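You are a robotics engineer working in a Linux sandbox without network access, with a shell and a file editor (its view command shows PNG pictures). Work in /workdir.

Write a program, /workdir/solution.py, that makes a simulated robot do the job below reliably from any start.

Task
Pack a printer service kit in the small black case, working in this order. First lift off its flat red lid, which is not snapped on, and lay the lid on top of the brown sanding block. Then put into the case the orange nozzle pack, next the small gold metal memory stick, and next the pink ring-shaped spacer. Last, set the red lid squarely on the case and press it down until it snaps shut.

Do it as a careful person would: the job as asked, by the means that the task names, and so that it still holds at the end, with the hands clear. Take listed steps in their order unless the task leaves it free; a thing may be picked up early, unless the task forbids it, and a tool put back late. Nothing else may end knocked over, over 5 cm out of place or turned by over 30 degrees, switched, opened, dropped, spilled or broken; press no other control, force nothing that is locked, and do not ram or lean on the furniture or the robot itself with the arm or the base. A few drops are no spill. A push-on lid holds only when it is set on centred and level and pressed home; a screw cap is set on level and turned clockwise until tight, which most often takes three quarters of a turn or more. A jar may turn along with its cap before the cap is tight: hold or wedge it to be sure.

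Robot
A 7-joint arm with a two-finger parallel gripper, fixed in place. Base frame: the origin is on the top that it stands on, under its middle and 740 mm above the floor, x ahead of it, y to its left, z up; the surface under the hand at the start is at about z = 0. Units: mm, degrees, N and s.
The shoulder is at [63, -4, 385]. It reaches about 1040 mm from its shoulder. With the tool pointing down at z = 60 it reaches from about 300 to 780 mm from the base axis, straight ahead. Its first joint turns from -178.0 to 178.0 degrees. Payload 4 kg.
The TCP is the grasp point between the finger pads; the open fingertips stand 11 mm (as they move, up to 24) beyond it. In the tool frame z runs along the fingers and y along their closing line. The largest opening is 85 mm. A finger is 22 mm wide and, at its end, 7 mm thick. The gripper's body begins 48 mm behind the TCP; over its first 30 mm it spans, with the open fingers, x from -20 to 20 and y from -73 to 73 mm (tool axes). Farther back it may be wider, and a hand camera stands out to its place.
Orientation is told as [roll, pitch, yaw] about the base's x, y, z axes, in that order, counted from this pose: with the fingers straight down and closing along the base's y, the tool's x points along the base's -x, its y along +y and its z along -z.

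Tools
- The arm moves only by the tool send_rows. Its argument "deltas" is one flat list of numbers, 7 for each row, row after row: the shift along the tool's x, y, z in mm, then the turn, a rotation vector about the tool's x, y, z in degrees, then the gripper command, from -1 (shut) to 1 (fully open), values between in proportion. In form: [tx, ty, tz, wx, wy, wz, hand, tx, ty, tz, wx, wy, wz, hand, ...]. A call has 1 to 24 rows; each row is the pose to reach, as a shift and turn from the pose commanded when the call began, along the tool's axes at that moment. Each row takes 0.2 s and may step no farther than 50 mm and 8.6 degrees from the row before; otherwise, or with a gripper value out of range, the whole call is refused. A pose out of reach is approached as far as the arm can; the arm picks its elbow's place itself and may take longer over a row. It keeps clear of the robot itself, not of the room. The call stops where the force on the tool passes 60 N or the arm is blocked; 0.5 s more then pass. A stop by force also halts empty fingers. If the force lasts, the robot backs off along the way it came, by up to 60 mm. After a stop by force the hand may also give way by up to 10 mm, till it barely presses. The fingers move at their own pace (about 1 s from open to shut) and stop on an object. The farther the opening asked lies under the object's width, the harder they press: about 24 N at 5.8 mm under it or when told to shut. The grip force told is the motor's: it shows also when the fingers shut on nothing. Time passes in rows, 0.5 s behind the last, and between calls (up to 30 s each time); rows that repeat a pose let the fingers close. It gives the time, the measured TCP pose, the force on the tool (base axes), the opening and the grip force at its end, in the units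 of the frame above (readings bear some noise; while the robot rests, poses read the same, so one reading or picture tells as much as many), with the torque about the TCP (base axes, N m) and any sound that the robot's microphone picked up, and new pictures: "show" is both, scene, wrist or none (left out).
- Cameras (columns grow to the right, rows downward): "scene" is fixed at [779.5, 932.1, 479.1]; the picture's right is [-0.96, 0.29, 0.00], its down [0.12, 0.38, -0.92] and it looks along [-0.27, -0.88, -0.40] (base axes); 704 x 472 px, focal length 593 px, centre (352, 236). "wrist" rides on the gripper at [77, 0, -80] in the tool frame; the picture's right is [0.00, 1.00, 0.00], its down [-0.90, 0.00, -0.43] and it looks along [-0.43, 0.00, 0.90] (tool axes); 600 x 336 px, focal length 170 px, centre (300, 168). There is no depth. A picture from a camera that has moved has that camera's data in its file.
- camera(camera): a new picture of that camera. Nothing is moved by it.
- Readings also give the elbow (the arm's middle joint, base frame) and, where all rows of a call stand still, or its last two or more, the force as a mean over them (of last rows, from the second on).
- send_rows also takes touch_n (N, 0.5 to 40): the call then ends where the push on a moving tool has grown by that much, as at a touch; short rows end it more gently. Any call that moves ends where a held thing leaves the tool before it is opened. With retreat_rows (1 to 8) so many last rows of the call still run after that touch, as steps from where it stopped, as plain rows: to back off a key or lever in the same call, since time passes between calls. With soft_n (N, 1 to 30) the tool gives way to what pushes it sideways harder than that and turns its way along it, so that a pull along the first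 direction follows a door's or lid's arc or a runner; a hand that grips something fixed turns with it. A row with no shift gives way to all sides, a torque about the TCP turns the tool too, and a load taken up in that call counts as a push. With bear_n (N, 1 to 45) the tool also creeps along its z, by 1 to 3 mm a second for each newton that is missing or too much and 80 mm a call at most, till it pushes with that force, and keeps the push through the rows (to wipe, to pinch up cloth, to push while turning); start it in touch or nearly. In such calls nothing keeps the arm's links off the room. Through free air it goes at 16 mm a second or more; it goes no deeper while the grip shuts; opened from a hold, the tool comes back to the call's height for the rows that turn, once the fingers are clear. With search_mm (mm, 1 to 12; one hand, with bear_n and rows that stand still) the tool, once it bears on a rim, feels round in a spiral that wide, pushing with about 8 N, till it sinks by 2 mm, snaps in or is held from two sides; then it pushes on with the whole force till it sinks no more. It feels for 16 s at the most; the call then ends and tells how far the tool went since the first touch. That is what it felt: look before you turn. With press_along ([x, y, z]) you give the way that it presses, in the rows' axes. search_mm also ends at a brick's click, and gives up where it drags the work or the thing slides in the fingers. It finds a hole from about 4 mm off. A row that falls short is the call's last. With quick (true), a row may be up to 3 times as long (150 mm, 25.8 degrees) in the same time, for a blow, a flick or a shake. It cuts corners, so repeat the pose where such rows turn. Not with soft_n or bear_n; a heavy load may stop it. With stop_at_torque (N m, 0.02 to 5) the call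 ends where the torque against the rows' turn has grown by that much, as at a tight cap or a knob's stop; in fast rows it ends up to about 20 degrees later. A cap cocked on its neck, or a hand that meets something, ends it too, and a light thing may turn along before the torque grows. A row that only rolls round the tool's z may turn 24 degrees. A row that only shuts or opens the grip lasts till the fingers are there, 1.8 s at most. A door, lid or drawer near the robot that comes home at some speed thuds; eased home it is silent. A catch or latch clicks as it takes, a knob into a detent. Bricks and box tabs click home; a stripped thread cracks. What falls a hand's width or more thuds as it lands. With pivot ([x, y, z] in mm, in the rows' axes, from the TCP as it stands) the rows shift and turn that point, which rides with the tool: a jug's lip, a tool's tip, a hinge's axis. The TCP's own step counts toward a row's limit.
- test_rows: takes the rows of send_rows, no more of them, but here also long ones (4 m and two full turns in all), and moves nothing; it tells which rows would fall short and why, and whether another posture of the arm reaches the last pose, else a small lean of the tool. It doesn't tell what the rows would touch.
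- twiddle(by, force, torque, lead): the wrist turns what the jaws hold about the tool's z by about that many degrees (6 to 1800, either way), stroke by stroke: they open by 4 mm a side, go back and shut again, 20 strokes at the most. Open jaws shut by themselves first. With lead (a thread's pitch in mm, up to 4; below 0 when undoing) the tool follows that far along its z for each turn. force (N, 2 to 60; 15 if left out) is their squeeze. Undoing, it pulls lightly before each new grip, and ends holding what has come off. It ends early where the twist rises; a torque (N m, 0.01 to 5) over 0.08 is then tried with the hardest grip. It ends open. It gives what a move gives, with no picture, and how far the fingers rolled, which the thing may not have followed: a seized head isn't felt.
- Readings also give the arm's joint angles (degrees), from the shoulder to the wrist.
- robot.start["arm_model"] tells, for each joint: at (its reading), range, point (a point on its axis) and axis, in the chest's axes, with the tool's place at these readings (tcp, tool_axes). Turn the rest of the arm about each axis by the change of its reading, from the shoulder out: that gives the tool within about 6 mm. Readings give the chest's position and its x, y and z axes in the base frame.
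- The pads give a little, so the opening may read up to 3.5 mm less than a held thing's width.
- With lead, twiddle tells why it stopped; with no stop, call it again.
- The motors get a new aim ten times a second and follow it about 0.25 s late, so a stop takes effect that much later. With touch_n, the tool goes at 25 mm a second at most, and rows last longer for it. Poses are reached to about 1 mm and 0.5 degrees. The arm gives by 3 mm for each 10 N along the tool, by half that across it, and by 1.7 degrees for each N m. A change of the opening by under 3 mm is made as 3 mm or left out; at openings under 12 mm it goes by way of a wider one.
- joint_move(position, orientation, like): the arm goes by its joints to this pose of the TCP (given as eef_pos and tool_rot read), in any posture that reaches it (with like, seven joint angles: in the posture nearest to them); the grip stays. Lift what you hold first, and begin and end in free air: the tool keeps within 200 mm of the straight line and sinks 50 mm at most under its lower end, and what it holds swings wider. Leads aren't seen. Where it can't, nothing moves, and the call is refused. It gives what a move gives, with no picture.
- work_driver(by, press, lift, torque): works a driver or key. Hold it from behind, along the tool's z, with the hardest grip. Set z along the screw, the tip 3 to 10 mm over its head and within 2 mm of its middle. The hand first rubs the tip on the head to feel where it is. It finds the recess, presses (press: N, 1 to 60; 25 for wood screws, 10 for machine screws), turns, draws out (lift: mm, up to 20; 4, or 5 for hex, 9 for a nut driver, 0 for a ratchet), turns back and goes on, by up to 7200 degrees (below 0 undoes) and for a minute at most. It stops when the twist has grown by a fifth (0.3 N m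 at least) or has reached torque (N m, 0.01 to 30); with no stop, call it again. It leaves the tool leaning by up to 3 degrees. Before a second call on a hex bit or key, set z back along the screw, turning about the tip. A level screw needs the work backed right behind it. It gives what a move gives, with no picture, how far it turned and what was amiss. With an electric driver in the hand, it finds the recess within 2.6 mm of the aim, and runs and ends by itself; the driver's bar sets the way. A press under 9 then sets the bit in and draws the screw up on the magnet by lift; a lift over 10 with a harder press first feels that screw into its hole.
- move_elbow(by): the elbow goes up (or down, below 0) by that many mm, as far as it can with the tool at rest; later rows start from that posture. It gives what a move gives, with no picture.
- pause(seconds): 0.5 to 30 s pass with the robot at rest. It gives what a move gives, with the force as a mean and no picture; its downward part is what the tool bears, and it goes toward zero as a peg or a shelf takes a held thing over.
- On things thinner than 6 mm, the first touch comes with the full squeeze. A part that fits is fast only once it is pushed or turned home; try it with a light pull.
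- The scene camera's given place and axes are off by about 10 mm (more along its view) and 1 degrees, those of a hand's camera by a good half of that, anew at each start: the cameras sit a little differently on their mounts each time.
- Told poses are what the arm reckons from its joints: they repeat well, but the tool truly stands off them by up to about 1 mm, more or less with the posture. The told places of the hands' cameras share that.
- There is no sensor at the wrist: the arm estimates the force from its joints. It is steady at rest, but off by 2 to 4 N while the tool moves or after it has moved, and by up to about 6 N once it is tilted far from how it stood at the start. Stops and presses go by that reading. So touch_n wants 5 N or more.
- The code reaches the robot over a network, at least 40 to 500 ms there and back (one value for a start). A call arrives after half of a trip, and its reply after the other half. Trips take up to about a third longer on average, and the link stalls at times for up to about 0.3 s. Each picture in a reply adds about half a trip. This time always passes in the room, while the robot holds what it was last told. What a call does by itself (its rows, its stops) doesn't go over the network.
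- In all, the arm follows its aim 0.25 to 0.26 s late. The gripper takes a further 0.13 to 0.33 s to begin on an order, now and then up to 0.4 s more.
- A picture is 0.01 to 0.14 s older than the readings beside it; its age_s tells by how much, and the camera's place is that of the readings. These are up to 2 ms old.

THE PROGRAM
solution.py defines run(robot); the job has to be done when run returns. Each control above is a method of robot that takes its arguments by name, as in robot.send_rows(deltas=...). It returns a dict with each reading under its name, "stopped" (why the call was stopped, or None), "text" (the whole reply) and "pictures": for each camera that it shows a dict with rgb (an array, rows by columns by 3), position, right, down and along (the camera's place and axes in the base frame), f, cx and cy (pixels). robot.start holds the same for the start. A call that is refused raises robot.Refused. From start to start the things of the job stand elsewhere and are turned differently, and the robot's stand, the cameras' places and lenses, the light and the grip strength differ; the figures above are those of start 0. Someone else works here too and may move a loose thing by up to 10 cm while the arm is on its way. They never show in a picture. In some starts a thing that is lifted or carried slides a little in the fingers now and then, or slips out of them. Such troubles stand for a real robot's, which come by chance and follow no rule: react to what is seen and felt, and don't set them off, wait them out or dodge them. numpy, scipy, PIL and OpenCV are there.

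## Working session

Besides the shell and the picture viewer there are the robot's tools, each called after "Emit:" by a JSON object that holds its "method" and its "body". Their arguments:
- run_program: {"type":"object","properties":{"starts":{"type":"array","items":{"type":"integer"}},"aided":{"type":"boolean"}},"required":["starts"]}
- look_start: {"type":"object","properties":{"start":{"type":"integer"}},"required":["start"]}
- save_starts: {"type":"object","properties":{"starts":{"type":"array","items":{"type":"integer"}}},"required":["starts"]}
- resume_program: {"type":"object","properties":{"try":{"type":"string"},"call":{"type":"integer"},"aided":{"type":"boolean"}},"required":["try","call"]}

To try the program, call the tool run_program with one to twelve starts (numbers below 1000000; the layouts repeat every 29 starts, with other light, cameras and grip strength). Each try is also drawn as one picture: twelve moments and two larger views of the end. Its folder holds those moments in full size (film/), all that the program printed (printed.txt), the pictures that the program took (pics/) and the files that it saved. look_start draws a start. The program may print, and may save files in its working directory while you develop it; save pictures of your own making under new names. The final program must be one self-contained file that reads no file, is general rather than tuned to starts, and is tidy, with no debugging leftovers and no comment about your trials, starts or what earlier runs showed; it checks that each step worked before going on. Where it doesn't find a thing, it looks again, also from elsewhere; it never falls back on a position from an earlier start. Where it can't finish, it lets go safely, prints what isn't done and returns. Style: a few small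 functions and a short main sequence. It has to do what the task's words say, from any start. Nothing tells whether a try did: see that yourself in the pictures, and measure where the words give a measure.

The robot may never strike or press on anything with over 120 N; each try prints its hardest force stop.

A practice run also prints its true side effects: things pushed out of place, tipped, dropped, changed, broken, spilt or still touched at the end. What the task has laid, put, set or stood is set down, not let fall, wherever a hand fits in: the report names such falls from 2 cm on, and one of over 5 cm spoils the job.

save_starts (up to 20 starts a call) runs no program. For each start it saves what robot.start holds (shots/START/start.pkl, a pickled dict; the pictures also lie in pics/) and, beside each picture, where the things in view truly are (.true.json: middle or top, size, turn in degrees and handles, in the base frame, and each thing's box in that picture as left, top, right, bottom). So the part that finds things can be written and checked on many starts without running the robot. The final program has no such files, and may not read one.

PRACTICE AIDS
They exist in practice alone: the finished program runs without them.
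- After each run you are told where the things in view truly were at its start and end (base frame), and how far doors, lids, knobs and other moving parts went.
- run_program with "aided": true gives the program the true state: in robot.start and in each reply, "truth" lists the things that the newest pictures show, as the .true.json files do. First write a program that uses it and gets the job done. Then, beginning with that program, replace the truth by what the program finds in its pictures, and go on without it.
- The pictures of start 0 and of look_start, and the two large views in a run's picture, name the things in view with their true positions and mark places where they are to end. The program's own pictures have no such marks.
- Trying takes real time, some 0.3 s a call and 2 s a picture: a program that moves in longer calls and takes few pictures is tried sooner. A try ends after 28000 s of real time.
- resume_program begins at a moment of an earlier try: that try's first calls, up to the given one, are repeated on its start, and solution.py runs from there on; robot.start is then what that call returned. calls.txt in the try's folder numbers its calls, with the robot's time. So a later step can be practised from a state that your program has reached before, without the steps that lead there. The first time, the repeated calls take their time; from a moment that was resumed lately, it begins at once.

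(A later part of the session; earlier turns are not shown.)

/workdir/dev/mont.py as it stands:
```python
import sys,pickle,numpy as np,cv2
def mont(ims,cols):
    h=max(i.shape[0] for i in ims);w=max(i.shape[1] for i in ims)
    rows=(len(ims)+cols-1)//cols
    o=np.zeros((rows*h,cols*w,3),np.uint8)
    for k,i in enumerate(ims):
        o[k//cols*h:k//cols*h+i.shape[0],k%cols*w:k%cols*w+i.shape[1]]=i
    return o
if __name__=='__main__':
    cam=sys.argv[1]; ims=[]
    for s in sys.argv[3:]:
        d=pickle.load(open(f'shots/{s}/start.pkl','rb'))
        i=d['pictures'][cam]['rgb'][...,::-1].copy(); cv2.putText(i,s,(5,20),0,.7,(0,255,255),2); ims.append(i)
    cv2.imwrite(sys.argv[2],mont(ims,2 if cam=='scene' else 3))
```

```bash
cd /workdir && sed -n 420,820p solution.py
```

```text
        return self.centre + self.f * local[..., :2] / np.maximum(local[..., 2:], 1)

    def sees(self, points, screens):
        return (sample(self.clear, self.project(points)) > 0.9) & unscreened(self.camera[:3, 3], points, screens)

    def outline(self, parts, pose, count):
        """Points that lie on the outlines of the parts, and the outward normals there in the picture."""
        loops = [points[cv2.convexHull(self.project(apply(pose, points)).astype(np.float32), returnPoints=False)[:, 0]]
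                 for points in parts]
        starts, ends = np.vstack(loops), np.vstack([np.roll(loop, -1, 0) for loop in loops])
        sides = self.project(apply(pose, ends)) - self.project(apply(pose, starts))
        lengths = norm(sides, axis=1)
        marks = (np.arange(count) + 0.5) / count * lengths.sum()
        k = np.searchsorted(lengths.cumsum(), marks)
        back = ((lengths.cumsum()[k] - marks) / lengths[k])[:, None]
        return ends[k] * (1 - back) + starts[k] * back, sides[k, ::-1] * (1, -1) / lengths[k, None]

    def contrast(self, pixels, normals):
        """Strength of the edges that run across the normals."""
        edges, (x, y) = sample(self.edges, pixels), normals.T
        return np.sqrt(np.maximum(edges[..., 0] * (x * x - y * y) + edges[..., 1] * 2 * x * y, 0))

    def match(self, name, pose, reach, screens=()):
        """Visible outline points and normals, where along these the nearest clear edge is, and how clear."""
        points, normals = self.outline(parts_of(name, pose), pose, SAMPLES)
        pixels = self.project(apply(pose, points))
        steps = np.arange(-reach - 1, reach + 1.1, 0.5)
        profile = self.contrast(pixels + steps[:, None, None] * normals, normals)
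        peaks = (profile * (profile >= np.maximum(np.roll(profile, 1, 0), np.roll(profile, -1, 0))))[2:-2]
        k, i = (peaks * np.exp(-(steps[2:-2, None] / reach) ** 2)).argmax(0), np.arange(SAMPLES)
        left, top, right = profile[k, i], profile[k + 2, i], profile[k + 4, i]
        offsets = steps[k + 2] + np.clip((right - left) / np.maximum(4 * top - 2 * left - 2 * right, 1e-6), -0.5, 0.5)
        clear = peaks[k, i] ** 2 / (peaks[k, i] ** 2 + FAINT ** 2)
        seen = self.sees(apply(pose, points), screens)
        return points[seen], normals[seen], ((pixels * normals).sum(1) + offsets)[seen], clear[seen]

    def misfit(self, matches, pose, mount=np.eye(4)):
        points, normals, edges, clear = matches
        return clear * ((self.project(apply(pose, points), mount) * normals).sum(1) - edges)


def scan(view, name, pose, frame, span, angles):
    """The best of a grid of poses: the thing slid in the frame's xy plane and turned about its z."""
    grid = np.linspace(-span, span, 15)
    slides = np.array(list(product(grid, grid))) @ frame[:3, :2].T
    best = -np.inf, pose
    for angle in angles:
        turned = frame @ turn(z=angle) @ inv(frame) @ pose
        points, normals = view.outline(parts_of(name, pose), turned, 32)
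        rim, top = (view.project(apply(turned, p) + slides[:, None]) for p in (points, TOP[name]))
        contrast = view.contrast(rim, normals)
        on_rim = contrast / (contrast + 2 * FAINT) - sample(view.masks[name], rim + 3 * normals) / 2
        on_top = sample(view.masks[name], top)
        score = (on_rim - sample(view.clear, rim) / 2).mean(1) + (on_top - sample(view.clear, top) / 2).mean(1) / 2
        if score.max() > best[0]:
            best = score.max(), shift(*slides[score.argmax()]) @ turned
    return best[1]


@dataclass
class Fit:
    pose: np.ndarray
    score: float        # from 0 to about 1


def judge(view, name, pose, screens):
    """A good fit has edges all round its outline, and the thing's colours inside it but not outside."""
    matches = points, across, _, clear = view.match(name, pose, 1.5, screens)
    top = apply(pose, TOP[name])
    inside = sample(view.masks[name], view.project(top))[view.sees(top, screens)]
    if len(points) < SAMPLES / 4 or not len(inside):
        return Fit(pose, 0)
    support = clear / (1 + (view.misfit(matches, pose) / np.maximum(clear, 1e-6)) ** 4)
    if name in ("block", "stick"):              # their edges are faint, so where their colour ends counts as well
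        within, beyond = (sample(view.masks[name], view.project(apply(pose, points)) + k * across) for k in (-2, 2))
        support = np.maximum(support, 0.7 * within * (1 - beyond))
    weakest = np.convolve(np.r_[support, support], np.ones(9) / 9, "valid").min()
    rim, normals = view.outline([np.vstack(parts_of(name, pose))], pose, SAMPLES)
    rim = view.project(apply(pose, rim))
    outside = sample(view.masks[name], rim + 3 * normals)
    colour = 1.45 * inside.mean() if name == "block" else min(1, inside.mean() / 0.4)    # its colour alone tells much
    if name == "stick" and upended(pose):       # any pale stripe looks like that, so it has to stand on bare table
        ring = rim + 16 * normals
        bare = sample(view.masks["bare"], ring)[view.sees(view.at_height(ring, 0), moved(np.eye(4), screens, 10))]
        colour *= min(1, 1.15 * bare.sum() / max(len(bare), SAMPLES / 2)) ** 2 * (lowest(pose, SIZE[name]) < FLOOR)
    return Fit(pose, (0.7 * support.mean() + 0.3 * weakest) * min(1, 2 * len(points) / SAMPLES)
               * colour * np.sqrt(1 - outside.mean()))


def refine(view, name, pose, frame, play, screens=()):
    """Fit the outline to the nearest edges; play is how far the pose may give, in the frame's axes."""
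    def posed(numbers):
        return frame @ nudge(numbers * play) @ inv(frame) @ pose

    numbers = np.zeros(6)
    for reach in (4, 2.5, 1.5):
        matches = view.match(name, posed(numbers), reach, screens)
        numbers = least_squares(lambda x: np.r_[view.misfit(matches, posed(x)), x], numbers,
                                loss="soft_l1", f_scale=0.4, ftol=1e-3).x
    return judge(view, name, posed(numbers), screens)


def settle(view, name, pose, screens):
    """The best fit near a pose, with the thing at the same height unless it clearly lies otherwise."""
    frame = shift(*pose[:3, 3])
    pose = scan(view, name, pose, frame, 2 + SIZE[name][0] / 16, range(-8, 9, 2))
    flat = refine(view, name, pose, frame, FLAT, screens)
    if name in ("lid", "pack") and 0.2 < flat.score < CERTAIN:
        free = refine(view, name, refine(view, name, flat.pose, frame, FREE, screens).pose, frame, FREE, screens)
        sunk = name == "pack" and lowest(free.pose, SIZE[name]) < lowest(pose, SIZE[name]) - 10
        if free.score > CERTAIN > flat.score + 0.1 and close(free.pose, flat.pose, 25, 60) and not sunk:
            return Fit(flat.pose, free.score) if close(free.pose, flat.pose, 8, 6) else free
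    return flat


def patches(view, name, z):
    """Places at that height where a patch of the thing's colours has about its size, or has once it is trimmed."""
    mask, places = cv2.morphologyEx(view.masks[name].astype(np.uint8), cv2.MORPH_CLOSE, np.ones((3, 3))), []
    for thin in (2, 5, 7):
        trimmed = cv2.morphologyEx(mask, cv2.MORPH_OPEN, np.ones((thin, thin)))
        _, _, stats, middles = cv2.connectedComponentsWithStats(trimmed)
        for area, place in zip(stats[1:, 4], view.at_height(middles[1:], z)):
            square = view.project(place + np.array([(0, 0, 0), (1, 0, 0), (0, 1, 0)]))
            share = area / max(abs(np.linalg.det(square[1:] - square[0])), 1e-9) / np.prod(SIZE[name][:2])
            if area > 8 and 0.15 < share < 6 and all(norm(place - other) > 0.2 * SIZE[name][0] for other in places):
                places.append(place)
    return places


# ---------------------------------------------------------------- keeping track of the things

class Bench:
    """Looks for the things and remembers where they were last seen."""

    def __init__(self, arm):
        self.arm = arm
        self.start = arm.tool                   # where the search begins
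        self.mount = np.eye(4)                  # how the hand camera stands off its told place
        self.poses = {}
        self.tried = []                         # tool poses and openings that were used before
        self.bumps = 0                          # how often the fingers have met something since the last good grip
        self.taken = set()                      # things that the hand has been at

    def look(self):
        hand = moved(self.arm.tool, hand_boxes(self.arm.opening)[:7], 1)
        self.view = View(self.arm.robot.camera(camera="wrist")["pictures"]["wrist"], self.mount, hand)

    def middle(self):
        """A place on the open part of the bench: among the known things, or else where the search began."""
        return np.mean(list(self.poses.values()) or [self.start], 0)[:2, 3]

    def repeats(self, tool, opening):
        return sum(close(tool, old, 8, 15) and opening == old_opening for old, old_opening in self.tried)

    def obstacles(self, *left_out):
        return [part for name, pose in self.poses.items() if name not in left_out for part in solid(name, pose)]

    def screens(self, name):
        """The boxes that may hide the thing."""
        load = self.arm.load
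        if load and load[0] != name:
            return self.obstacles(name, load[0]) + moved(self.arm.tool, solid(*load), 3)
        return self.obstacles(name)

    def supports(self, name, place=None):
        """The known things that this one could lie on, at that place or anywhere."""
        known = [other for other in list(SIZE)[:list(SIZE).index(name)] if other in self.poses]
        return [other for other in known if place is None
                or (np.abs(apply(inv(self.poses[other]), place[:3])) < np.array(SIZE[other]) / 2)[:2].all()]

    def under(self, name):
        return self.supports(name, self.poses[name][:, 3])

    def beside(self, name, pose):
        """The boxes that stand higher than the thing's underside when it lies so; from outside the case is solid."""
        parts = self.obstacles(name)
        if "case" not in self.supports(name, pose[:, 3]):
            parts.append((self.poses["case"], SIZE["case"]))
        return [part for part in parts if highest(*part) > lowest(pose, SIZE[name]) + 3]

    def floors(self, name, place=None):
        """The heights that the thing could lie at."""
        if name not in self.taken:      # the lid may seem higher or lower until the camera is calibrated
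            return {RIM - 14, RIM + 1, RIM + 16} if name == "lid" else {0}
        supports = self.supports(name, place)
        heights = {round(highest(self.poses[other], SIZE[other])) for other in supports if other != "case"}
        if "case" in supports:
            heights |= set(IN_OR_ON_CASE.get(name, ()))
        return heights | ({0} if place is None or not supports else set())

    def measure(self, name, near):
        """The best fit near a pose in the newest picture. The pack's pale parts can look like a stick under it."""
        fit = settle(self.view, name, near, self.screens(name))
        if name == "stick" and "pack" in self.poses:
            fit.score *= gap(solid(name, fit.pose), solid("pack", self.poses["pack"])) > -4
        return fit

    def sightings(self, name, near, reach):
        """Fits for the patches of the thing's colours that the newest picture shows within reach of a pose."""
        stances = STANCES.get(name, []) if name in self.taken or self.arm.dropped else []
        for z, stance in product(self.floors(name), [(0, 0, 0), *stances]):
            pose = resting(name, turn(*stance), z)
            for place in patches(self.view, name, min(highest(pose, SIZE[name]), z + 55)):
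                if z in self.floors(name, place) and norm(place[:2] - near[:2, 3]) < reach:
                    found = scan(self.view, name, shift(*place[:2]) @ pose, shift(*place), 0.35 * SIZE[name][0],
                                 range(0, 360, 10))
                    yield self.measure(name, found)

    def around(self, image, place, reach):
        """What an image that fits the newest picture shows for the visible points of the table round a place."""
        points = np.array([(*place[:2] + offset, 0) for offset in product(np.linspace(-reach, reach, 13), repeat=2)])
        return sample(image, self.view.project(points))[self.view.sees(points, self.obstacles())]

    def openness(self, name, place):
        """1 where a thing of the job may well lie, down to 0 among the clutter that lines the bench."""
        bare = self.around(self.view.masks["bare"], place, 120)
        return 1 if self.supports(name, place) else min(1, 2 * bare.sum() / max(len(bare), 30))

    def leads(self, name):
        """The sightings in the newest picture, counting for less among the clutter."""
        return [Fit(fit.pose, fit.score * self.openness(name, fit.pose[:, 3]))
                for fit in self.sightings(name, self.view.camera, 480)]

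    def swing_out(self):
        """Swing the arm as it stands toward the lid, since there may be no room to turn the hand where it is."""
        self.look()
        lead = max([Fit(self.arm.tool, LIKELY), *self.leads("lid")], key=lambda lead: lead.score)
        swing = np.clip(min(bearing(lead.pose[:, 3]), LEFTMOST) - bearing(self.arm.tool[:, 3]), -40, 40)
        self.start = turn(z=swing) @ self.arm.tool
        self.arm.swing(self.start, self.arm.joints + swing * np.eye(7)[0])

    def look_from(self, swing, reach, roll, lean):
        self.arm.travel(turn(z=bearing(self.middle()) + swing) @ shift(reach, 0, 250) @ pointing_down(roll, lean))
        self.look()

    def free_spots(self):
        """The barest places on the table, near and far, each with a cost for what lies round it."""
        self.look_from(*LOOKOUTS[0])
        areas = np.float32(cv2.connectedComponents(self.view.masks["bare"].astype(np.uint8))[1])
        counts = np.bincount(self.around(areas, self.middle(), 150).astype(int), minlength=2)
        table = np.float32(areas == 1 + counts[1:].argmax())        # the floor beyond its edge is bare too
        for reach in range(460, 701, 60):
            spots = [turn(z=bearing(self.middle()) + swing) @ shift(reach) for swing in range(-36, 37, 3)]
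            costs = [sum((169 - self.around(table, spot[:, 3], size).sum()) * weight
                         for size, weight in ((50, 1), (80, 0.3), (130, 0.04))) for spot in spots]
            yield spots[np.argmin(costs)], min(costs)

    def best_fit(self, name, near):
        """The thing in the newest picture, at that pose or not far from it."""
        fit = self.measure(name, near)
        if fit.score > CERTAIN:
            return fit
        return max([fit, *self.sightings(name, near, 170)], key=lambda other: other.score + 0.1 * (other is fit))

    def remember(self, name, pose):
        """Note a new pose, and take along what lies on the thing."""
        if name in self.poses and name in ("case", "block"):
            pose = pose @ turn(z=0 if pose[:, 0] @ self.poses[name][:, 0] > 0 else 180)
            if close(pose, self.poses[name], 5, 4):     # it has hardly moved, so both measurements count
                pose = pose @ nudge(difference(pose, self.poses[name]) / 2)
            for other in [other for other in self.poses if name in self.under(other)]:
                self.poses[other] = pose @ inv(self.poses[name]) @ self.poses[other]
        if name == "lid" and name not in self.taken and "case" in self.poses:
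            self.poses["case"] = lying_flat("case", pose, 0)
        if name == "pack" and "case" in self.supports(name, pose[:, 3]) and pose[2, 3] < 40 and pose[2, 2] > 0.93:
            pose = lying_flat(name, pose, FLOOR)        # its sides are too dark in there for a fit to tell the tilt
        self.poses[name] = pose

    def spot(self, name):
        """True if the newest picture shows the thing, at or near its last place."""
        fit = self.best_fit(name, self.poses[name])
        pushed = name == "case" and norm((fit.pose - self.poses[name])[:3, 3]) > 8      # not believed on a glimpse
        found = fit.score > (CERTAIN if pushed else SURE)
        if found:
            self.remember(name, fit.pose)
        return found

    def viewpoint(self, place, distance, roll=0):
        """A tool pose that points at the place from the open part of the bench, and past the load."""
        tilt = turn(*tilt_to(place - (*self.middle(), 700)))
        poses = [shift(*place) @ tilt @ pointing_down(bearing(place) + roll * share, lean)
                 @ shift(y=100 * bool(self.arm.load), z=-distance) for lean in (0, 15, -15, 30) for share in (1, 0)]
        return next((pose for pose in poses if strain(self.arm.above(pose)) < np.inf), None)

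    def confirm(self, name, pose, roll):
        """Go and see whether the thing is there, from afar and then from near by, from more sides if in doubt."""
        for distance, more_roll in ((230, 0), (120, 0), (170, -80 if roll > 0 else 80)):
            viewpoint = self.viewpoint(pose[:3, 3], distance, roll + more_roll)
            if viewpoint is None:
                break
            self.arm.travel(viewpoint)
            self.look()
            fit = self.best_fit(name, pose)
            if fit.score * self.openness(name, fit.pose[:, 3]) < LIKELY:
                break
            pose = fit.pose
            if distance < 230 and fit.score > SURE:
                self.remember(name, pose)
                return True
        return False

    def find(self, name):
        """Search the bench from more and more sides, following the best leads; True if the thing was found."""
        leads, doubted = [Fit(self.poses[name], CERTAIN)] if name in self.poses else [], []
        if name in self.taken:
            leads.append(Fit(resting(name, self.poses["case"], FLOOR), SURE))

        def doubts(lead):
            return sum(norm((place - lead.pose)[:2, 3]) < 60 for place in doubted)

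        for number, lookout in enumerate([None] + LOOKOUTS):
            if lookout:
                self.look_from(*lookout)
            else:
                self.look()
            leads += self.leads(name)
            for _ in range(2):
                lead = max(leads, key=lambda lead: lead.score - 0.2 * doubts(lead), default=None)
                if lead and lead.score - 0.2 * doubts(lead) > (SURE if number < 4 else LIKELY):
                    if self.confirm(name, lead.pose, roll=(0, 80, -80)[doubts(lead) % 3]):
                        return True
                    doubted.append(lead.pose)
        return False

    def review(self, roll):
        """Measure the known things anew, in case one of them isn't as it is remembered."""
        for name in [name for name in SIZE if name in self.poses]:
            self.confirm(name, self.poses[name], roll)

    def locate(self, name):
        """Bring the thing's pose up to date; False if it wasn't where the newest picture was expected to show it."""
        last = self.poses.get(name)
        if last is not None and self.spot(name) and norm((self.poses[name] - last)[:3, 3]) < 20:
            return True
        if not self.find(name):
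            raise GiveUp(f"the {name} can't be found")
        return last is not None and norm((self.poses[name] - last)[:3, 3]) < 20

    def check_load(self):
        """See whether the held thing has slid or turned between the fingers."""
        (name, held), tool = self.arm.load, self.arm.tool
        pads = tool @ shift(z=fingertip(self.arm.opening) - 6) @ turn(x=90)
        fit = refine(self.view, name, tool @ held, pads, HELD)
        if fit.score < CERTAIN and name in ("lid", "pack"):
            slid = refine(self.view, name, scan(self.view, name, tool @ held, pads, 10, range(-40, 41, 4)), pads, HELD)
            fit = slid if slid.score > fit.score + 0.1 else fit
        if fit.score > SURE:
            self.arm.load = name, inv(tool) @ fit.pose

    def calibrate(self):
        """Work out how the hand camera really sits, from the lid as seen from several sides."""
        self.locate("lid")
        place, shots = self.poses["lid"][:3, 3], []
        for roll, lean, distance in ((0, 25, 190), (100, 0, 130), (-100, 0, 130), (0, -10, 150), (0, 0, 70)):
            tool = shift(*place) @ pointing_down(bearing(place) + roll, lean) @ shift(z=-distance)
            if strain(tool) < np.inf:
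                self.arm.travel(tool)
                self.look()
                lid = self.best_fit("lid", self.poses["lid"]).pose
                lid = lid @ turn(z=0 if lid[:, 0] @ self.poses["lid"][:, 0] > 0 else 180)
                lid = refine(self.view, "lid", lid, shift(*place), FREE).pose
                shots.append((self.view, self.view.match("lid", lid, 1.5)))
        if not shots:
            raise GiveUp("the lid is out of reach")
        lid, play = shift(*place[:2], RIM + 7) @ turn(z=bearing(lid[:, 0])), np.r_[8, 8, 8, 1, 1, 1, FLAT]

        def misfits(numbers):
            mount, change = nudge((numbers * play)[:6]), nudge((numbers * play)[6:])
            return np.concatenate([view.misfit(matches, lid @ change, mount) for view, matches in shots] + [numbers])

        result = least_squares(misfits, np.zeros(12), loss="soft_l1", f_scale=0.4)
        if np.percentile(np.abs(result.fun), 90) > 1.5:
            raise Retry("the views of the lid don't agree")
        self.mount = self.mount @ nudge((result.x * play)[:6])
        self.poses["lid"] = lid @ nudge((result.x * play)[6:])
        self.poses["case"] = resting("case", self.poses["lid"], 0)


# ---------------------------------------------------------------- choosing grips and places

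@dataclass
class Grip:
    thing: np.ndarray       # the thing's pose, its axes named to suit the grip
    tool: np.ndarray
    width: float            # between the fingers when they hold it
    opening: float          # to come down with
    cost: float


def grips_at(thing, tips, width, cost):
    """A wide and a narrow grip that end with the middle of the fingertips at that pose."""
    tool = tips @ shift(z=-fingertip(width))
    return [Grip(thing, tool, width, min(OPEN, width + spare), cost + extra) for spare, extra in ((20, 0), (8, 1))]


def plain_grips(name, pose, headings, leans, offsets=(0,)):
    """Grips from above: across the thing at headings 0 and 180, else along it. Offsets are shares of its size."""
    frame, (*sides, height) = upright(name, pose)
    for heading, lean, offset in product(headings, leans, offsets):
        lengthwise, slope = heading % 180 == 90, np.sin(np.radians(lean))
        length, width = sides[::-1] if lengthwise else sides
```

```bash
cd /workdir && sed -n 820,1216p solution.py
```

```text
        length, width = sides[::-1] if lengthwise else sides
        up = max(1, height - 13) + 11 * abs(slope)
        tip = shift(offset * length + 8 * slope, 0, up - height / 2)
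        if width < OPEN and not (lengthwise and up > height - 1):       # a round end slips out from under the pads
            yield from grips_at(pose, frame @ turn(z=heading) @ tip @ pointing_down(0, lean), width,
                                2 * lengthwise + 5 * abs(offset) + abs(lean) / 25)


def tail_grips(pack):
    """Grips on the pack's tail that leave the fingertips just over the rim when its nose is on the case's floor."""
    length, width, height = SIZE["pack"]
    pitch = np.radians(PACK_PITCH)
    for yaw, lean, heading in product((0, 180), (50, 42, 34, 26, 18, 10, 0), (0, 180)):
        slope, thing = np.radians(lean), pack @ turn(z=yaw)
        up = 2.5 + 22 * np.sin(slope)           # the fingertips' front corner, from the pack's underside
        back = (RIM + 1.5 - FLOOR - up * np.cos(pitch)) / np.sin(pitch)
        tip = shift(length / 2 - back - 11 * np.cos(slope), 0, up - 11 * np.sin(slope) - height / 2)
        yield from grips_at(thing, thing @ tip @ pointing_down(heading, -lean if heading else lean), width,
                            abs(lean - 42) / 12)


def packing_grips(name, pose):
    """The grips that suit the job; there are none on a pack or stick that stands on edge."""
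    if name == "spacer":
        yaws = bearing(pose[:, 2]) + np.array([90, 0]) if upended(pose) else range(0, 180, 20)
        return [grip for yaw in yaws
                for grip in plain_grips(name, shift(*pose[:3, 3]) @ turn(z=yaw), (0, 180), (0, -12, 12, 24, 36))]
    if upended(pose):
        return []
    if name == "pack":
        return tail_grips(pose)
    leans = (0, -8, 8, -16, 16, 28) if name == "lid" else (0, -15, 15, -26, 26)
    return plain_grips(name, pose, (0, 180), leans, (0, -0.2, 0.2))


def any_grips(name, pose):
    """Grips from all sides; the more the hand leans, the nearer to its end it takes the thing."""
    return [grip for lean in range(-60, 61, 10)
            for grip in plain_grips(name, pose, range(0, 360, 90), [lean], [-lean / 200])]


def places_for(bench, name, support):
    """Poses in which the thing may be set down, each with a cost."""
    length, _, height = SIZE[name]
    if support == "block":
        spots = [(shift(x, y) @ turn(z=yaw), np.hypot(x, y) / 5 + yaw % 180 / 60)
                 for x, y, yaw in product((0, -12, 12), (0, -7, 7, -14, 14), (0, 90, 180, 270))]
        levels = [SIZE["block"][2]]
    elif name == "lid":
        spots, levels = [(turn(z=yaw), 0) for yaw in (0, 180)], [RIM]
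    elif name == "pack":                        # its nose so far forward that it has room to settle flat
        pitch = np.radians(PACK_PITCH)
        x = SIZE["case"][0] / 2 - WALL - 4 - (length * np.cos(pitch) + height * np.sin(pitch)) / 2
        spots, levels = [(turn(z=yaw) @ shift(x) @ turn(y=PACK_PITCH), 0) for yaw in (0, 180)], [FLOOR]
    else:                                       # on either half of the pack, or else on what lies there
        spots = [(shift(x, y) @ turn(z=yaw), (20 - abs(x)) / 5 + abs(y) / 5) for x, y, yaw
                 in product((-20, -17, 17, 20), (0, -5, 5, -10, 10), range(0, 360, 180 if name == "stick" else 90))]
        levels = [FLOOR + SIZE["pack"][2] + extra for extra in (0, 6, 12)]
    return [(resting(name, bench.poses[support] @ spot, z), cost + 2 * (z - levels[0]))
            for (spot, cost), z in product(spots, levels)]


def crowding(boxes, others):
    room = gap(boxes, others) if others else np.inf
    return np.inf if room < -2 else max(0, 4 - room) ** 2 / 3 + 20 * (room < 1)


def hand_cost(bench, tool, opening, others, margin=0):
    """How near the hand comes to the table and to other things.

    A hand that leans far brings the arm down, which is safe only over the open bench and away from the base.
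    """
    hand, wrist = moved(tool, hand_boxes(opening), margin), apply(tool, np.array([0, 0, -HAND]))
    heights = [lowest(*part) + margin for part in hand[4:]]
    if min(heights) < 15:
        return np.inf
    astray = max(0, abs(wrap(bearing(wrist) - bearing(bench.middle()))) - 25) + max(0, 340 - norm(wrist[:2])) / 4
    return (max(0, norm(tilt_to(tool[:3, 2])) - 35) * astray / 50 + max(0, 50 - min(heights[3:])) / 10
            + crowding(hand, others))


def taking_cost(bench, name, grip):
    """How well the open hand fits in round the thing, and the fingers close on nothing else."""
    beside = bench.beside(name, grip.thing)
    return (grip.cost + strain(grip.tool) + strain(shift(z=CLEAR) @ grip.tool)
            + 2 * bench.repeats(grip.tool, grip.opening)
            + hand_cost(bench, grip.tool, grip.opening, beside, margin=1 + min(4, 2 * bench.bumps))
            + crowding(moved(grip.tool, hand_boxes(grip.width)[:4]), beside))


def best_place(bench, name, places, held, width, turning=0):
    """Cost, tool pose and resulting pose for the best way to set down a thing that is held so.

    Any way for which the hand has to turn from how it stands costs turning more.
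    """
    best = np.inf, None, None
    for place, cost in sorted(places, key=lambda option: option[1]):
        if cost >= best[0]:
            break
        z, beside = lowest(place, SIZE[name]), bench.beside(name, place)
        options = [(place, cost)]
        if name in ("stick", "spacer"):         # these may also be set down on an edge, with the tool upright
            tilt = tilt_to((place @ inv(held))[:3, 2])
            tipped = shift(*place[:3, 3]) @ turn(*-tilt) @ shift(*-place[:3, 3]) @ place
            options.append((resting(name, tipped, z), cost + 0.2 + (norm(tilt) / 12) ** 2))
        for thing, total in options:
            tool = thing @ inv(held)
            total += strain(tool) + strain(shift(z=60) @ tool) + turning * (not close(tool, bench.arm.tool, np.inf, 30))
            if total < best[0]:
                total += hand_cost(bench, tool, width + 5.5, beside) + crowding(solid(name, thing), beside)
            if total < best[0]:
                best = total, tool, lying_flat(name, place, z)
    return best


def best_grip(bench, name, grips, places):
    """The grip that best allows both taking the thing and setting it down; None if there is none."""
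    best, known = (np.inf, None), {}
    costs = [(taking_cost(bench, name, grip) - 0.7 * close(grip.tool, bench.arm.tool, 130, 12), grip) for grip in grips]
    for cost, grip in sorted(costs, key=lambda option: option[0]):
        if cost >= best[0]:
            break
        held = inv(grip.tool) @ grip.thing
        key = tuple(held.round(1).flat)
        if key not in known:
            known[key] = best_place(bench, name, places, held, grip.width)[0]
        if cost + known[key] < best[0]:
            best = cost + known[key], grip
    return best[1]


def best_press(bench, name):
    """The best tool pose that has the shut fingertips on the thing's top, in the middle if there is room."""
    (frame, size), beside = upright(name, bench.poses[name]), bench.beside(name, bench.poses[name])
    best = np.inf, None
    for (x, y), (lean, edge), heading in product(((0, 0), (0, 0.35), (0, -0.35), (0.35, 0), (-0.35, 0)),
                                                 PRESSES, range(0, 360, 10)):
        tool = (shift(*apply(frame, size * (x, y, 0.5))) @ pointing_down(bearing(frame[:, 0]) + heading, lean)
                @ shift(edge, 0, -fingertip(0)))
        cost = 40 * np.hypot(x, y) + lean ** 2 / 66 + abs(edge) / 6 + abs(wrap(heading, 90)) / 10
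        if cost < best[0]:
            cost += strain(tool) + 8 * bench.repeats(tool, 0) + (not close(tool, bench.arm.tool, 130, 45))
        if cost < best[0]:
            cost += min(100, hand_cost(bench, tool, 0, beside))
        if cost < best[0]:
            best = cost, tool
    return best[1]


# ---------------------------------------------------------------- taking and setting down

def take(arm, bench, name, grips, places):
    """Take the thing with a grip that lets it be set down on one of the places; False if there is no such grip."""
    if arm.snapped:
        raise GiveUp("the lid has snapped shut too early")
    for looks in range(3):
        grip = best_grip(bench, name, grips(name, bench.poses[name]), places)
        if grip is None:
            return False
        arm.grip(grip.opening)
        hover = arm.above(shift(z=50) @ grip.tool)
        if looks and close(arm.tool, hover, 15, 12):
            break
        arm.travel(hover)
        if looks < 2:
            bench.look()
            if not bench.locate(name):
                raise Retry(f"the {name} has moved")
    bench.tried.append((grip.tool, grip.opening))
    bench.taken.add(name)
    arm.move(hover)
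    if arm.feel(grip.tool) and arm.tool[2, 3] > grip.tool[2, 3] + 7:
        bench.bumps += 1
        raise Retry(f"the fingers met something beside the {name}")
    held = inv(arm.tool) @ grip.thing
    arm.grip(0)
    if not -5 < arm.opening - grip.width < 1.6:
        raise Retry(f"the fingers missed the {name}")
    arm.load, arm.taken_at = (name, shift(y=-held[1, 3]) @ held), arm.tool
    del bench.poses[name]
    bench.bumps = 0
    arm.rise(30 if name == "pack" else 10)      # the pack overhangs the fingers and may swing down
    return True


def lower(arm, goal):
    """Bring the load straight down; True if it comes to rest there."""
    arm.move(arm.above(goal))
    if arm.load[0] == "pack":       # no deeper, or the fingertips could get wedged in the case
        arm.feel(goal)
    elif not any(arm.feel(shift(z=-deeper) @ goal) for deeper in (7, 18)):      # a tilted load turns before it is felt
        return False
    return arm.tool[2, 3] < goal[2, 3] + 8


def let_go(arm):
    arm.load = None
    arm.grip(arm.opening + 6)


def put_back(arm):
    arm.travel(arm.taken_at)
    lower(arm, arm.taken_at)
    let_go(arm)
    arm.rise(30)


def set_down(arm, bench, support):
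    """Look at the load and its support from the side and from above, then set it down."""
    name = arm.load[0]
    for aside in (100, 0, 0, 0):
        _, goal, pose = best_place(bench, name, places_for(bench, name, support), arm.load[1], arm.opening,
                                   turning=0 if aside else 25)
        if goal is None:
            put_back(arm)
            raise Retry(f"the {name} can't be set down as it is held")
        if not aside and close(arm.tool, arm.above(goal), 10, 8):
            if not lower(arm, goal):
                raise Retry(f"the {name} didn't come to rest where it should")
            let_go(arm)
            bench.poses[name] = pose
            arm.move(arm.above(shift(z=55) @ arm.tool), step=10)
            return
        views = [goal @ shift(y=side * aside) for side in (-1, 1)]
        arm.travel(min(views, key=lambda tool: strain(arm.above(tool)) + norm(tool[:2, 3] - bench.middle()) / 200))
        bench.look()
        bench.check_load()
        if aside:
            bench.locate(support)
        else:
            bench.spot(support)         # from here the load may hide it, unless it was moved
    raise Retry(f"the {support} doesn't stay put")


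def lay_out(arm, bench, name, flip=0):
    """Move a thing that can't be used as it lies to a free spot, to settle flat there; False if no grip allows it."""
    places = [(resting(name, spot @ turn(z=yaw) @ turn(*tilt) @ turn(x=flip), 0), cost + norm(tilt) / 10)
              for (spot, cost), yaw, tilt in product(bench.free_spots(), range(0, 360, 30), SETTLING)]
    if not take(arm, bench, name, any_grips, places):
        return False
    _, goal, _ = best_place(bench, name, places, arm.load[1], arm.opening)
    if goal is None:
        put_back(arm)
        raise Retry(f"the {name} can't be laid out as it is held")
    arm.travel(goal)
    if not lower(arm, goal) and arm.tool[2, 3] > goal[2, 3]:
        raise Retry(f"something is in the way of the {name}")
    let_go(arm)
    arm.move(arm.tool @ shift(z=-20), step=5)
    arm.rise()
    return True


def touch_top(arm, bench, name):
    """Bring the shut fingertips down on the thing."""
    tool = best_press(bench, name)
    if tool is None:
        raise GiveUp(f"the {name} is out of reach")
    arm.grip(0)
    arm.travel(shift(z=20) @ tool)
    if not any(arm.feel(shift(z=-deeper) @ tool) for deeper in (5, 16)) or arm.tool[2, 3] > tool[2, 3] + 7:
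        del bench.poses[name]
        raise Retry(f"the {name} wasn't felt where it was seen")


def drag(arm, bench, name):
    """Draw a thing that no grip fits on away from what hems it in, or into reach."""
    touch_top(arm, bench, name)
    pose = bench.poses.pop(name)
    others = bench.beside(name, pose)
    steps = [shift(*45 * turn(z=heading)[:2, 0]) for heading in range(0, 360, 20)]
    step = max(steps, key=lambda step: min(gap(solid(name, step @ pose), others), 25) - strain(step @ arm.tool)
               + min(gap(moved(step @ arm.tool, hand_boxes(0)), others), 4)
               - norm((step @ pose)[:2, 3] - bench.middle()) / 20)
    bench.tried.append((arm.tool, 0))
    bench.taken.add(name)
    arm.move(step @ arm.tool, step=4, bear_n=10, press_along=(-arm.tool[2, :3]).tolist())
    arm.rise(60)


# ---------------------------------------------------------------- the steps of the job

def survey(arm, bench):
    if not bench.poses:
        bench.swing_out()
    arm.travel(shift(*bench.middle(), 260) @ pointing_down(bearing(bench.middle()), 10))
    bench.look()
    if "case" not in bench.poses:
        bench.calibrate()
    for name in SIZE:
        if name not in bench.poses:
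            bench.locate(name)


def in_place(bench, name, support):
    pose = bench.poses[name]
    if name != "lid":
        return support in bench.under(name) and highest(pose, SIZE[name]) < RIM
    leeway = (3, 3) if support == "case" else (10, 15)
    return any(close(pose, place, *leeway) for place, _ in places_for(bench, name, support))


def confirm_fallen_in(bench, name):
    """A thing beside the case seems to lie in it if the case has been pushed, so measure the case anew."""
    last = bench.poses["case"]
    bench.find("case")
    if not close(bench.poses["case"], last, 2, 2):
        del bench.poses[name]
        raise Retry("the case has moved")


def carry(arm, bench, name, support):
    if not arm.load:
        if name not in bench.poses:
            bench.locate(name)
            for other in ("case", "block"):     # it may have pushed them as it fell or was dragged
                if norm((bench.poses[other] - bench.poses[name])[:2, 3]) < 130:
                    bench.spot(other)
        if name != "lid" and in_place(bench, name, support):
            return confirm_fallen_in(bench, name)
        if not take(arm, bench, name, packing_grips, places_for(bench, name, support)):
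            if not lay_out(arm, bench, name):
                drag(arm, bench, name)
            raise Retry(f"the {name} had to be moved first")
    set_down(arm, bench, support)
    bench.look()
    if name != "lid":
        bench.spot(support)
    bench.locate(name)
    if not (in_place(bench, name, support) or arm.snapped):
        raise Retry(f"the {name} isn't in its place")


def close_case(arm, bench):
    """Set the lid on and press its middle with the shut fingers, harder and harder until it is heard to snap."""
    if arm.snapped:
        bench.locate("lid")
    else:
        carry(arm, bench, "lid", "case")
    touch_top(arm, bench, "lid")
    for force in (20, 30, 40):
        arm.move(arm.tool, rows=6, bear_n=force)
        if arm.snapped:
            break
    arm.rise(80)
    arm.grip(OPEN)
    bench.look()
    bench.locate("lid")
    if not arm.snapped:
        if "lid" in arm.dropped:        # it may have landed upside down, and its two faces look alike
            lay_out(arm, bench, "lid", flip=180)
        raise Retry("the lid didn't snap shut")


def persist(arm, bench, step, *arguments):
    """Do a step, beginning it anew when it goes wrong."""
    for attempt in range(1, 21):
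        try:
            arm.rise()
            if attempt % 5 == 0 and not arm.load:
                bench.review(roll=80 if attempt % 2 else -80)
            return step(arm, bench, *arguments)
        except (Retry, arm.robot.Refused) as trouble:
            print(f"Trying again: {trouble}.")
            if not arm.load:
                arm.grip(arm.opening + 8)
    raise GiveUp("it kept going wrong")


def stand_clear(arm):
    """Put back what is held and lift the hand away, as far as that can be done."""
    try:
        if arm.load:
            put_back(arm)
        arm.rise(80)
    except (Retry, GiveUp, arm.robot.Refused) as trouble:
        print(f"The hand couldn't be cleared: {trouble}.")


STEPS = [("find the things", survey),
         ("lay the lid on the sanding block", carry, "lid", "block"),
         ("put the nozzle pack into the case", carry, "pack", "case"),
         ("put the memory stick into the case", carry, "stick", "case"),
         ("put the spacer into the case", carry, "spacer", "case"),
         ("snap the lid shut on the case", close_case)]


def run(robot):
    arm = Arm(robot)
    bench = Bench(arm)
    for number, (_, *step) in enumerate(STEPS):
        try:
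            persist(arm, bench, *step)
        except GiveUp as reason:
            stand_clear(arm)
            print(f"Stopped: {reason}. Not done: {'; '.join(later[0] for later in STEPS[number:])}.")
            return
```

```bash
cd /workdir && OMP_NUM_THREADS=1 python3 dev/contents2.py 070 && grep -l "Stopped" runs/070_*/printed.txt; for d in runs/070_*; do echo $d $(grep -c -i snap $d/calls.txt); done; ls runs/070_start306; tail -15 runs/070_start306/calls.txt | cut -c1-220
```

```text
runs/070_start304 0
runs/070_start305 0
runs/070_start306 0
runs/070_start307 0
runs/070_start308 0
runs/070_start309 0
runs/070_start310 0
runs/070_start311 0
runs/070_start312 0
runs/070_start313 0
runs/070_start314 0
runs/070_start315 0
calls.txt
film
film.png
pics
printed.txt
solution.py
211 421.3 s camera
212 423.1 s joint_move
213 423.2 s camera
214 424.8 s send_rows
215 427.3 s send_rows
216 428.8 s send_rows
217 430.7 s send_rows
218 430.9 s camera
219 434.5 s send_rows
220 436.1 s joint_move
221 438.6 s send_rows
222 440.5 s send_rows
223 442.6 s send_rows
224 444.9 s send_rows
225 445.1 s camera
```

View /tmp/o.png

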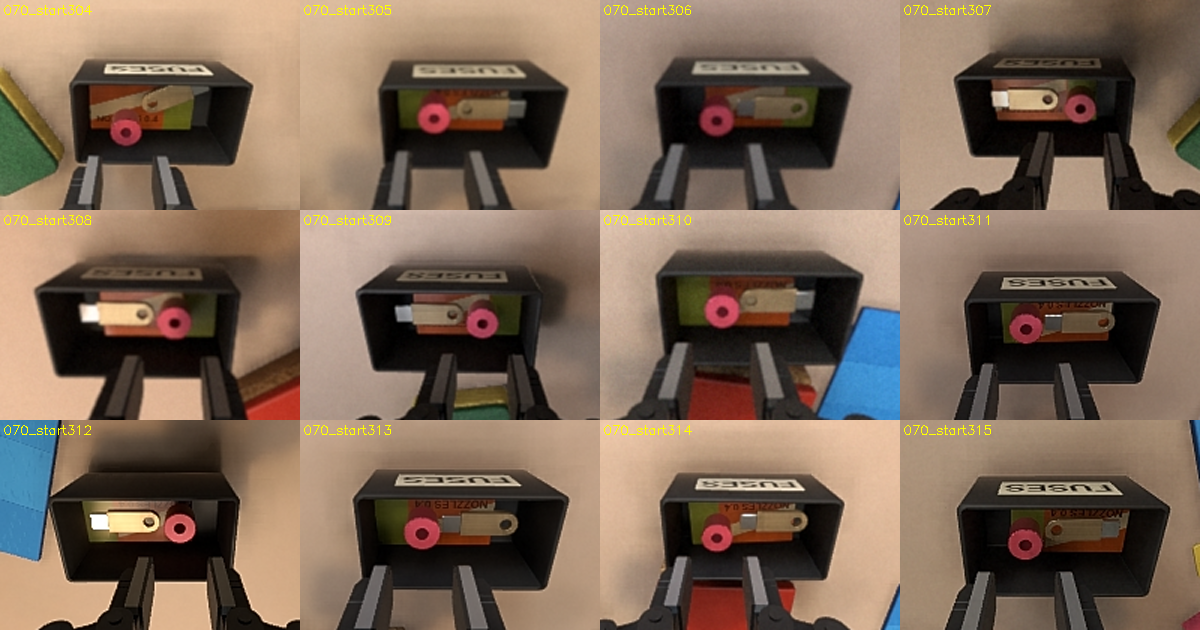

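View /workdir/runs/070_start306/film.png

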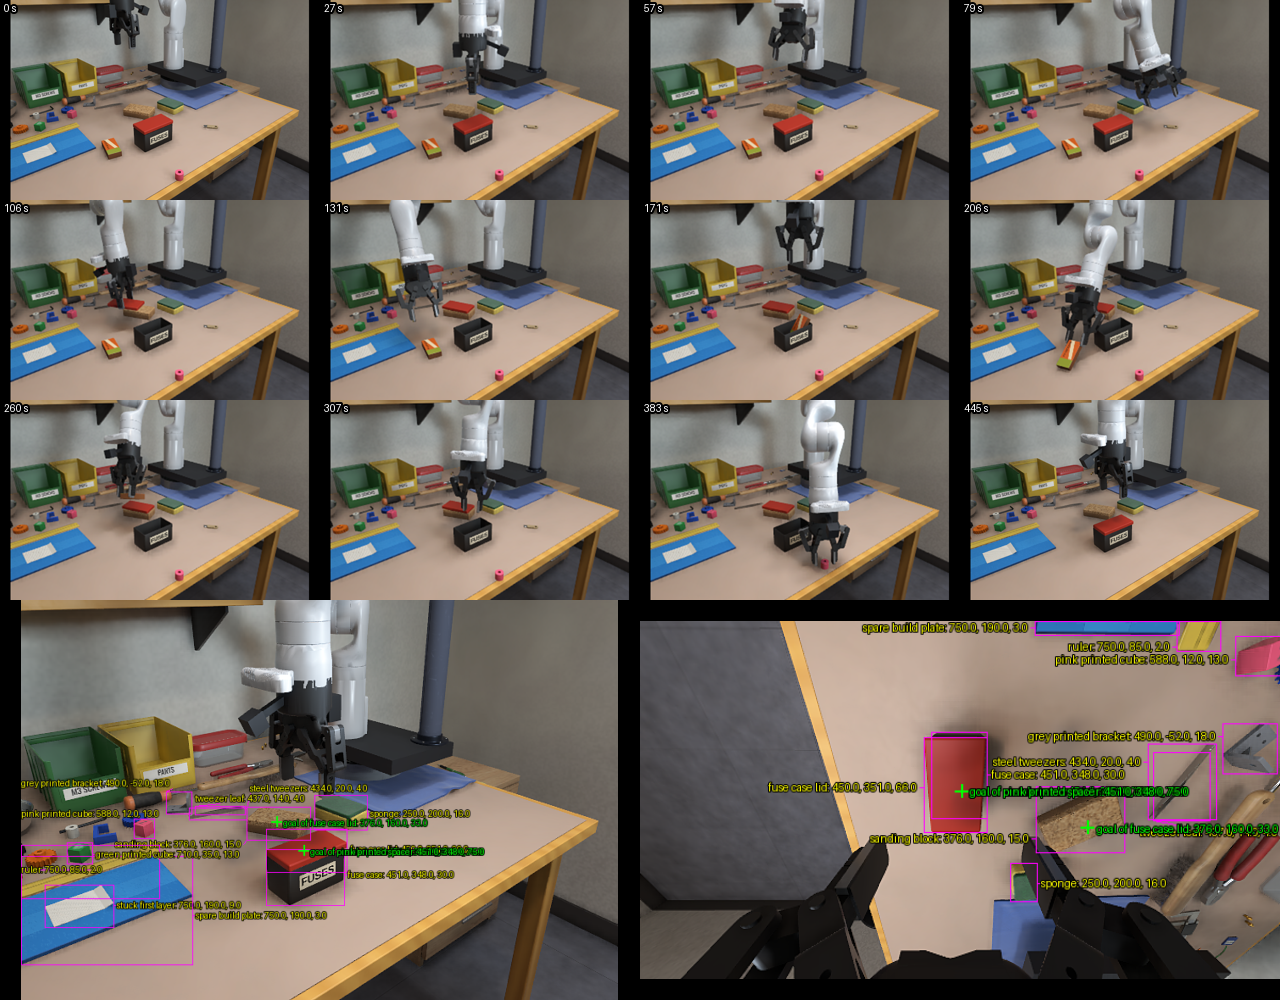

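```bash
cd /workdir && cat runs/070_start306/printed.txt; ls runs/070_start306/pics | tail -24; cat dev/lib.py | head -60; cat dev/mkresume.py; cat build.sh
```

```text
Trying again: the pack isn't in its place.
Trying again: the pack had to be moved first.
Trying again: the spacer slipped out.
214_wrist.json
214_wrist.png
216_wrist.json
216_wrist.png
218_wrist.json
218_wrist.png
221_wrist.json
221_wrist.png
229_wrist.json
229_wrist.png
231_wrist.json
231_wrist.png
236_wrist.json
236_wrist.png
240_wrist.json
240_wrist.png
247_wrist.json
247_wrist.png
249_wrist.json
249_wrist.png
255_wrist.json
255_wrist.png
262_wrist.json
262_wrist.png
import sys,time,pickle,json,glob,types,os
sys.path.insert(0,'/workdir/dev')
from mont import mont
exec(''.join(open(f'/workdir/src/{f}.py').read() for f in('a_head','b_see','c_bench','d_plan','e_job')))
cv2.setNumThreads(1)
NAMES={'fuse case lid':'lid','fuse case':'case','sanding block':'block','nozzle pack':'pack','metal memory stick':'stick','pink printed spacer':'spacer'}
def load(run): return pickle.load(open(f'/workdir/runs/{run}/log.pkl','rb'))
def tpose(t): return shift(*t['centre'])@turn(z=t.get('yaw',0))
def mkview(e,mount=None):
    return View(e['pic'],e['mount'] if mount is None else mount,moved(e['tool'],hand_boxes(e['opening'])[:7],1))
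def mkbench(e):
    arm=types.SimpleNamespace(tool=e['tool'],opening=e['opening'],load=e['load'],dropped=set()); b=Bench(arm); b.poses=dict(e['poses']); b.mount=e['mount']; b.view=mkview(e); return b
def overlay(pic,v,name,pose,scr=(),S=300,text='',pad=10,marks=True):
    px=v.project(apply(pose,np.vstack(PARTS[name]))); c=(px.min(0)+px.max(0))/2; r=max(np.ptp(px,axis=0))/2+pad; k=S/2/r
    A=np.array([[k,0,S/2-c[0]*k],[0,k,S/2-c[1]*k]])
    im=cv2.warpAffine(pic['rgb'][...,::-1].copy(),A,(S,S),flags=cv2.INTER_CUBIC)
    if marks:
        p,n,d,w=v.match(name,pose,2,scr); q=v.project(apply(pose,p))
        for a,m,dd in zip(q,n,d):
            b=a+m*(dd-a@m)
            cv2.circle(im,tuple(((a-c)*k+S/2).astype(int)),1,(0,255,0),-1); cv2.circle(im,tuple(((b-c)*k+S/2).astype(int)),1,(255,0,255),-1)
    cv2.putText(im,text,(3,14),0,.42,(0,255,255),1)
    return im
import sys,pickle,subprocess,numpy as np
run,pic,step,name=sys.argv[1],int(sys.argv[2]),int(sys.argv[3]),sys.argv[4]
e=pickle.load(open(f'/workdir/runs/{run}/log.pkl','rb'))[pic]
subprocess.run(['/workdir/build.sh'])
poses={k:v.tolist() for k,v in e['poses'].items() if k!=name}
open('/workdir/solution.py','a').write(f'''
def _restore(r, b, arm):
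    b.poses = {{k: np.array(v) for k, v in {poses}.items()}}; b.mount = np.array({e['mount'].tolist()})
    b.taken = {{"lid", "{name}"}}; arm.dropped.add("{name}"); arm.asked = arm.opening
wrapfn(Bench, '__init__', _restore)
STEPS = STEPS[{step}:]
''')
#!/bin/sh
cd /workdir; cat src/a_head.py src/b_see.py src/c_bench.py src/d_plan.py src/e_job.py > solution.py
[ "$1" = final ] || cat dev/debug.py >> solution.py
[ "$1" = drop ] && cat dev/inject.py >> solution.py
[ "$1" = tight ] && cat dev/inject_tight.py >> solution.py
python3 -m py_compile solution.py && wc -l solution.py
```

```bash
cd /workdir && sed -n 190,225p runs/070_start306/calls.txt | tr '\n' ';'; python3 - <<'E'
import cv2,glob,sys
sys.path.insert(0,'dev')
from mont import mont
fs=sorted(glob.glob('runs/070_start306/pics/*wrist.png'))[-9:]
ims=[]
for f in fs:
    im=cv2.imread(f); cv2.putText(im,f[-13:],(3,14),0,.5,(0,255,255),1); ims.append(im)
cv2.imwrite('/tmp/o.png',mont(ims,3))
E
```

```text
190 382.7 s send_rows;191 384.4 s send_rows;192 386.5 s send_rows;193 388.8 s joint_move;194 389.0 s camera;195 390.9 s joint_move;196 391.1 s camera;197 392.6 s send_rows;198 396.8 s send_rows;199 398.4 s send_rows;200 400.3 s send_rows;201 400.5 s camera;202 403.6 s send_rows;203 405.9 s joint_move;204 406.1 s camera;205 407.6 s send_rows;206 408.7 s send_rows;207 412.0 s send_rows;208 414.2 s send_rows;209 415.9 s send_rows;210 421.1 s joint_move;211 421.3 s camera;212 423.1 s joint_move;213 423.2 s camera;214 424.8 s send_rows;215 427.3 s send_rows;216 428.8 s send_rows;217 430.7 s send_rows;218 430.9 s camera;219 434.5 s send_rows;220 436.1 s joint_move;221 438.6 s send_rows;222 440.5 s send_rows;223 442.6 s send_rows;224 444.9 s send_rows;225 445.1 s camera;
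```

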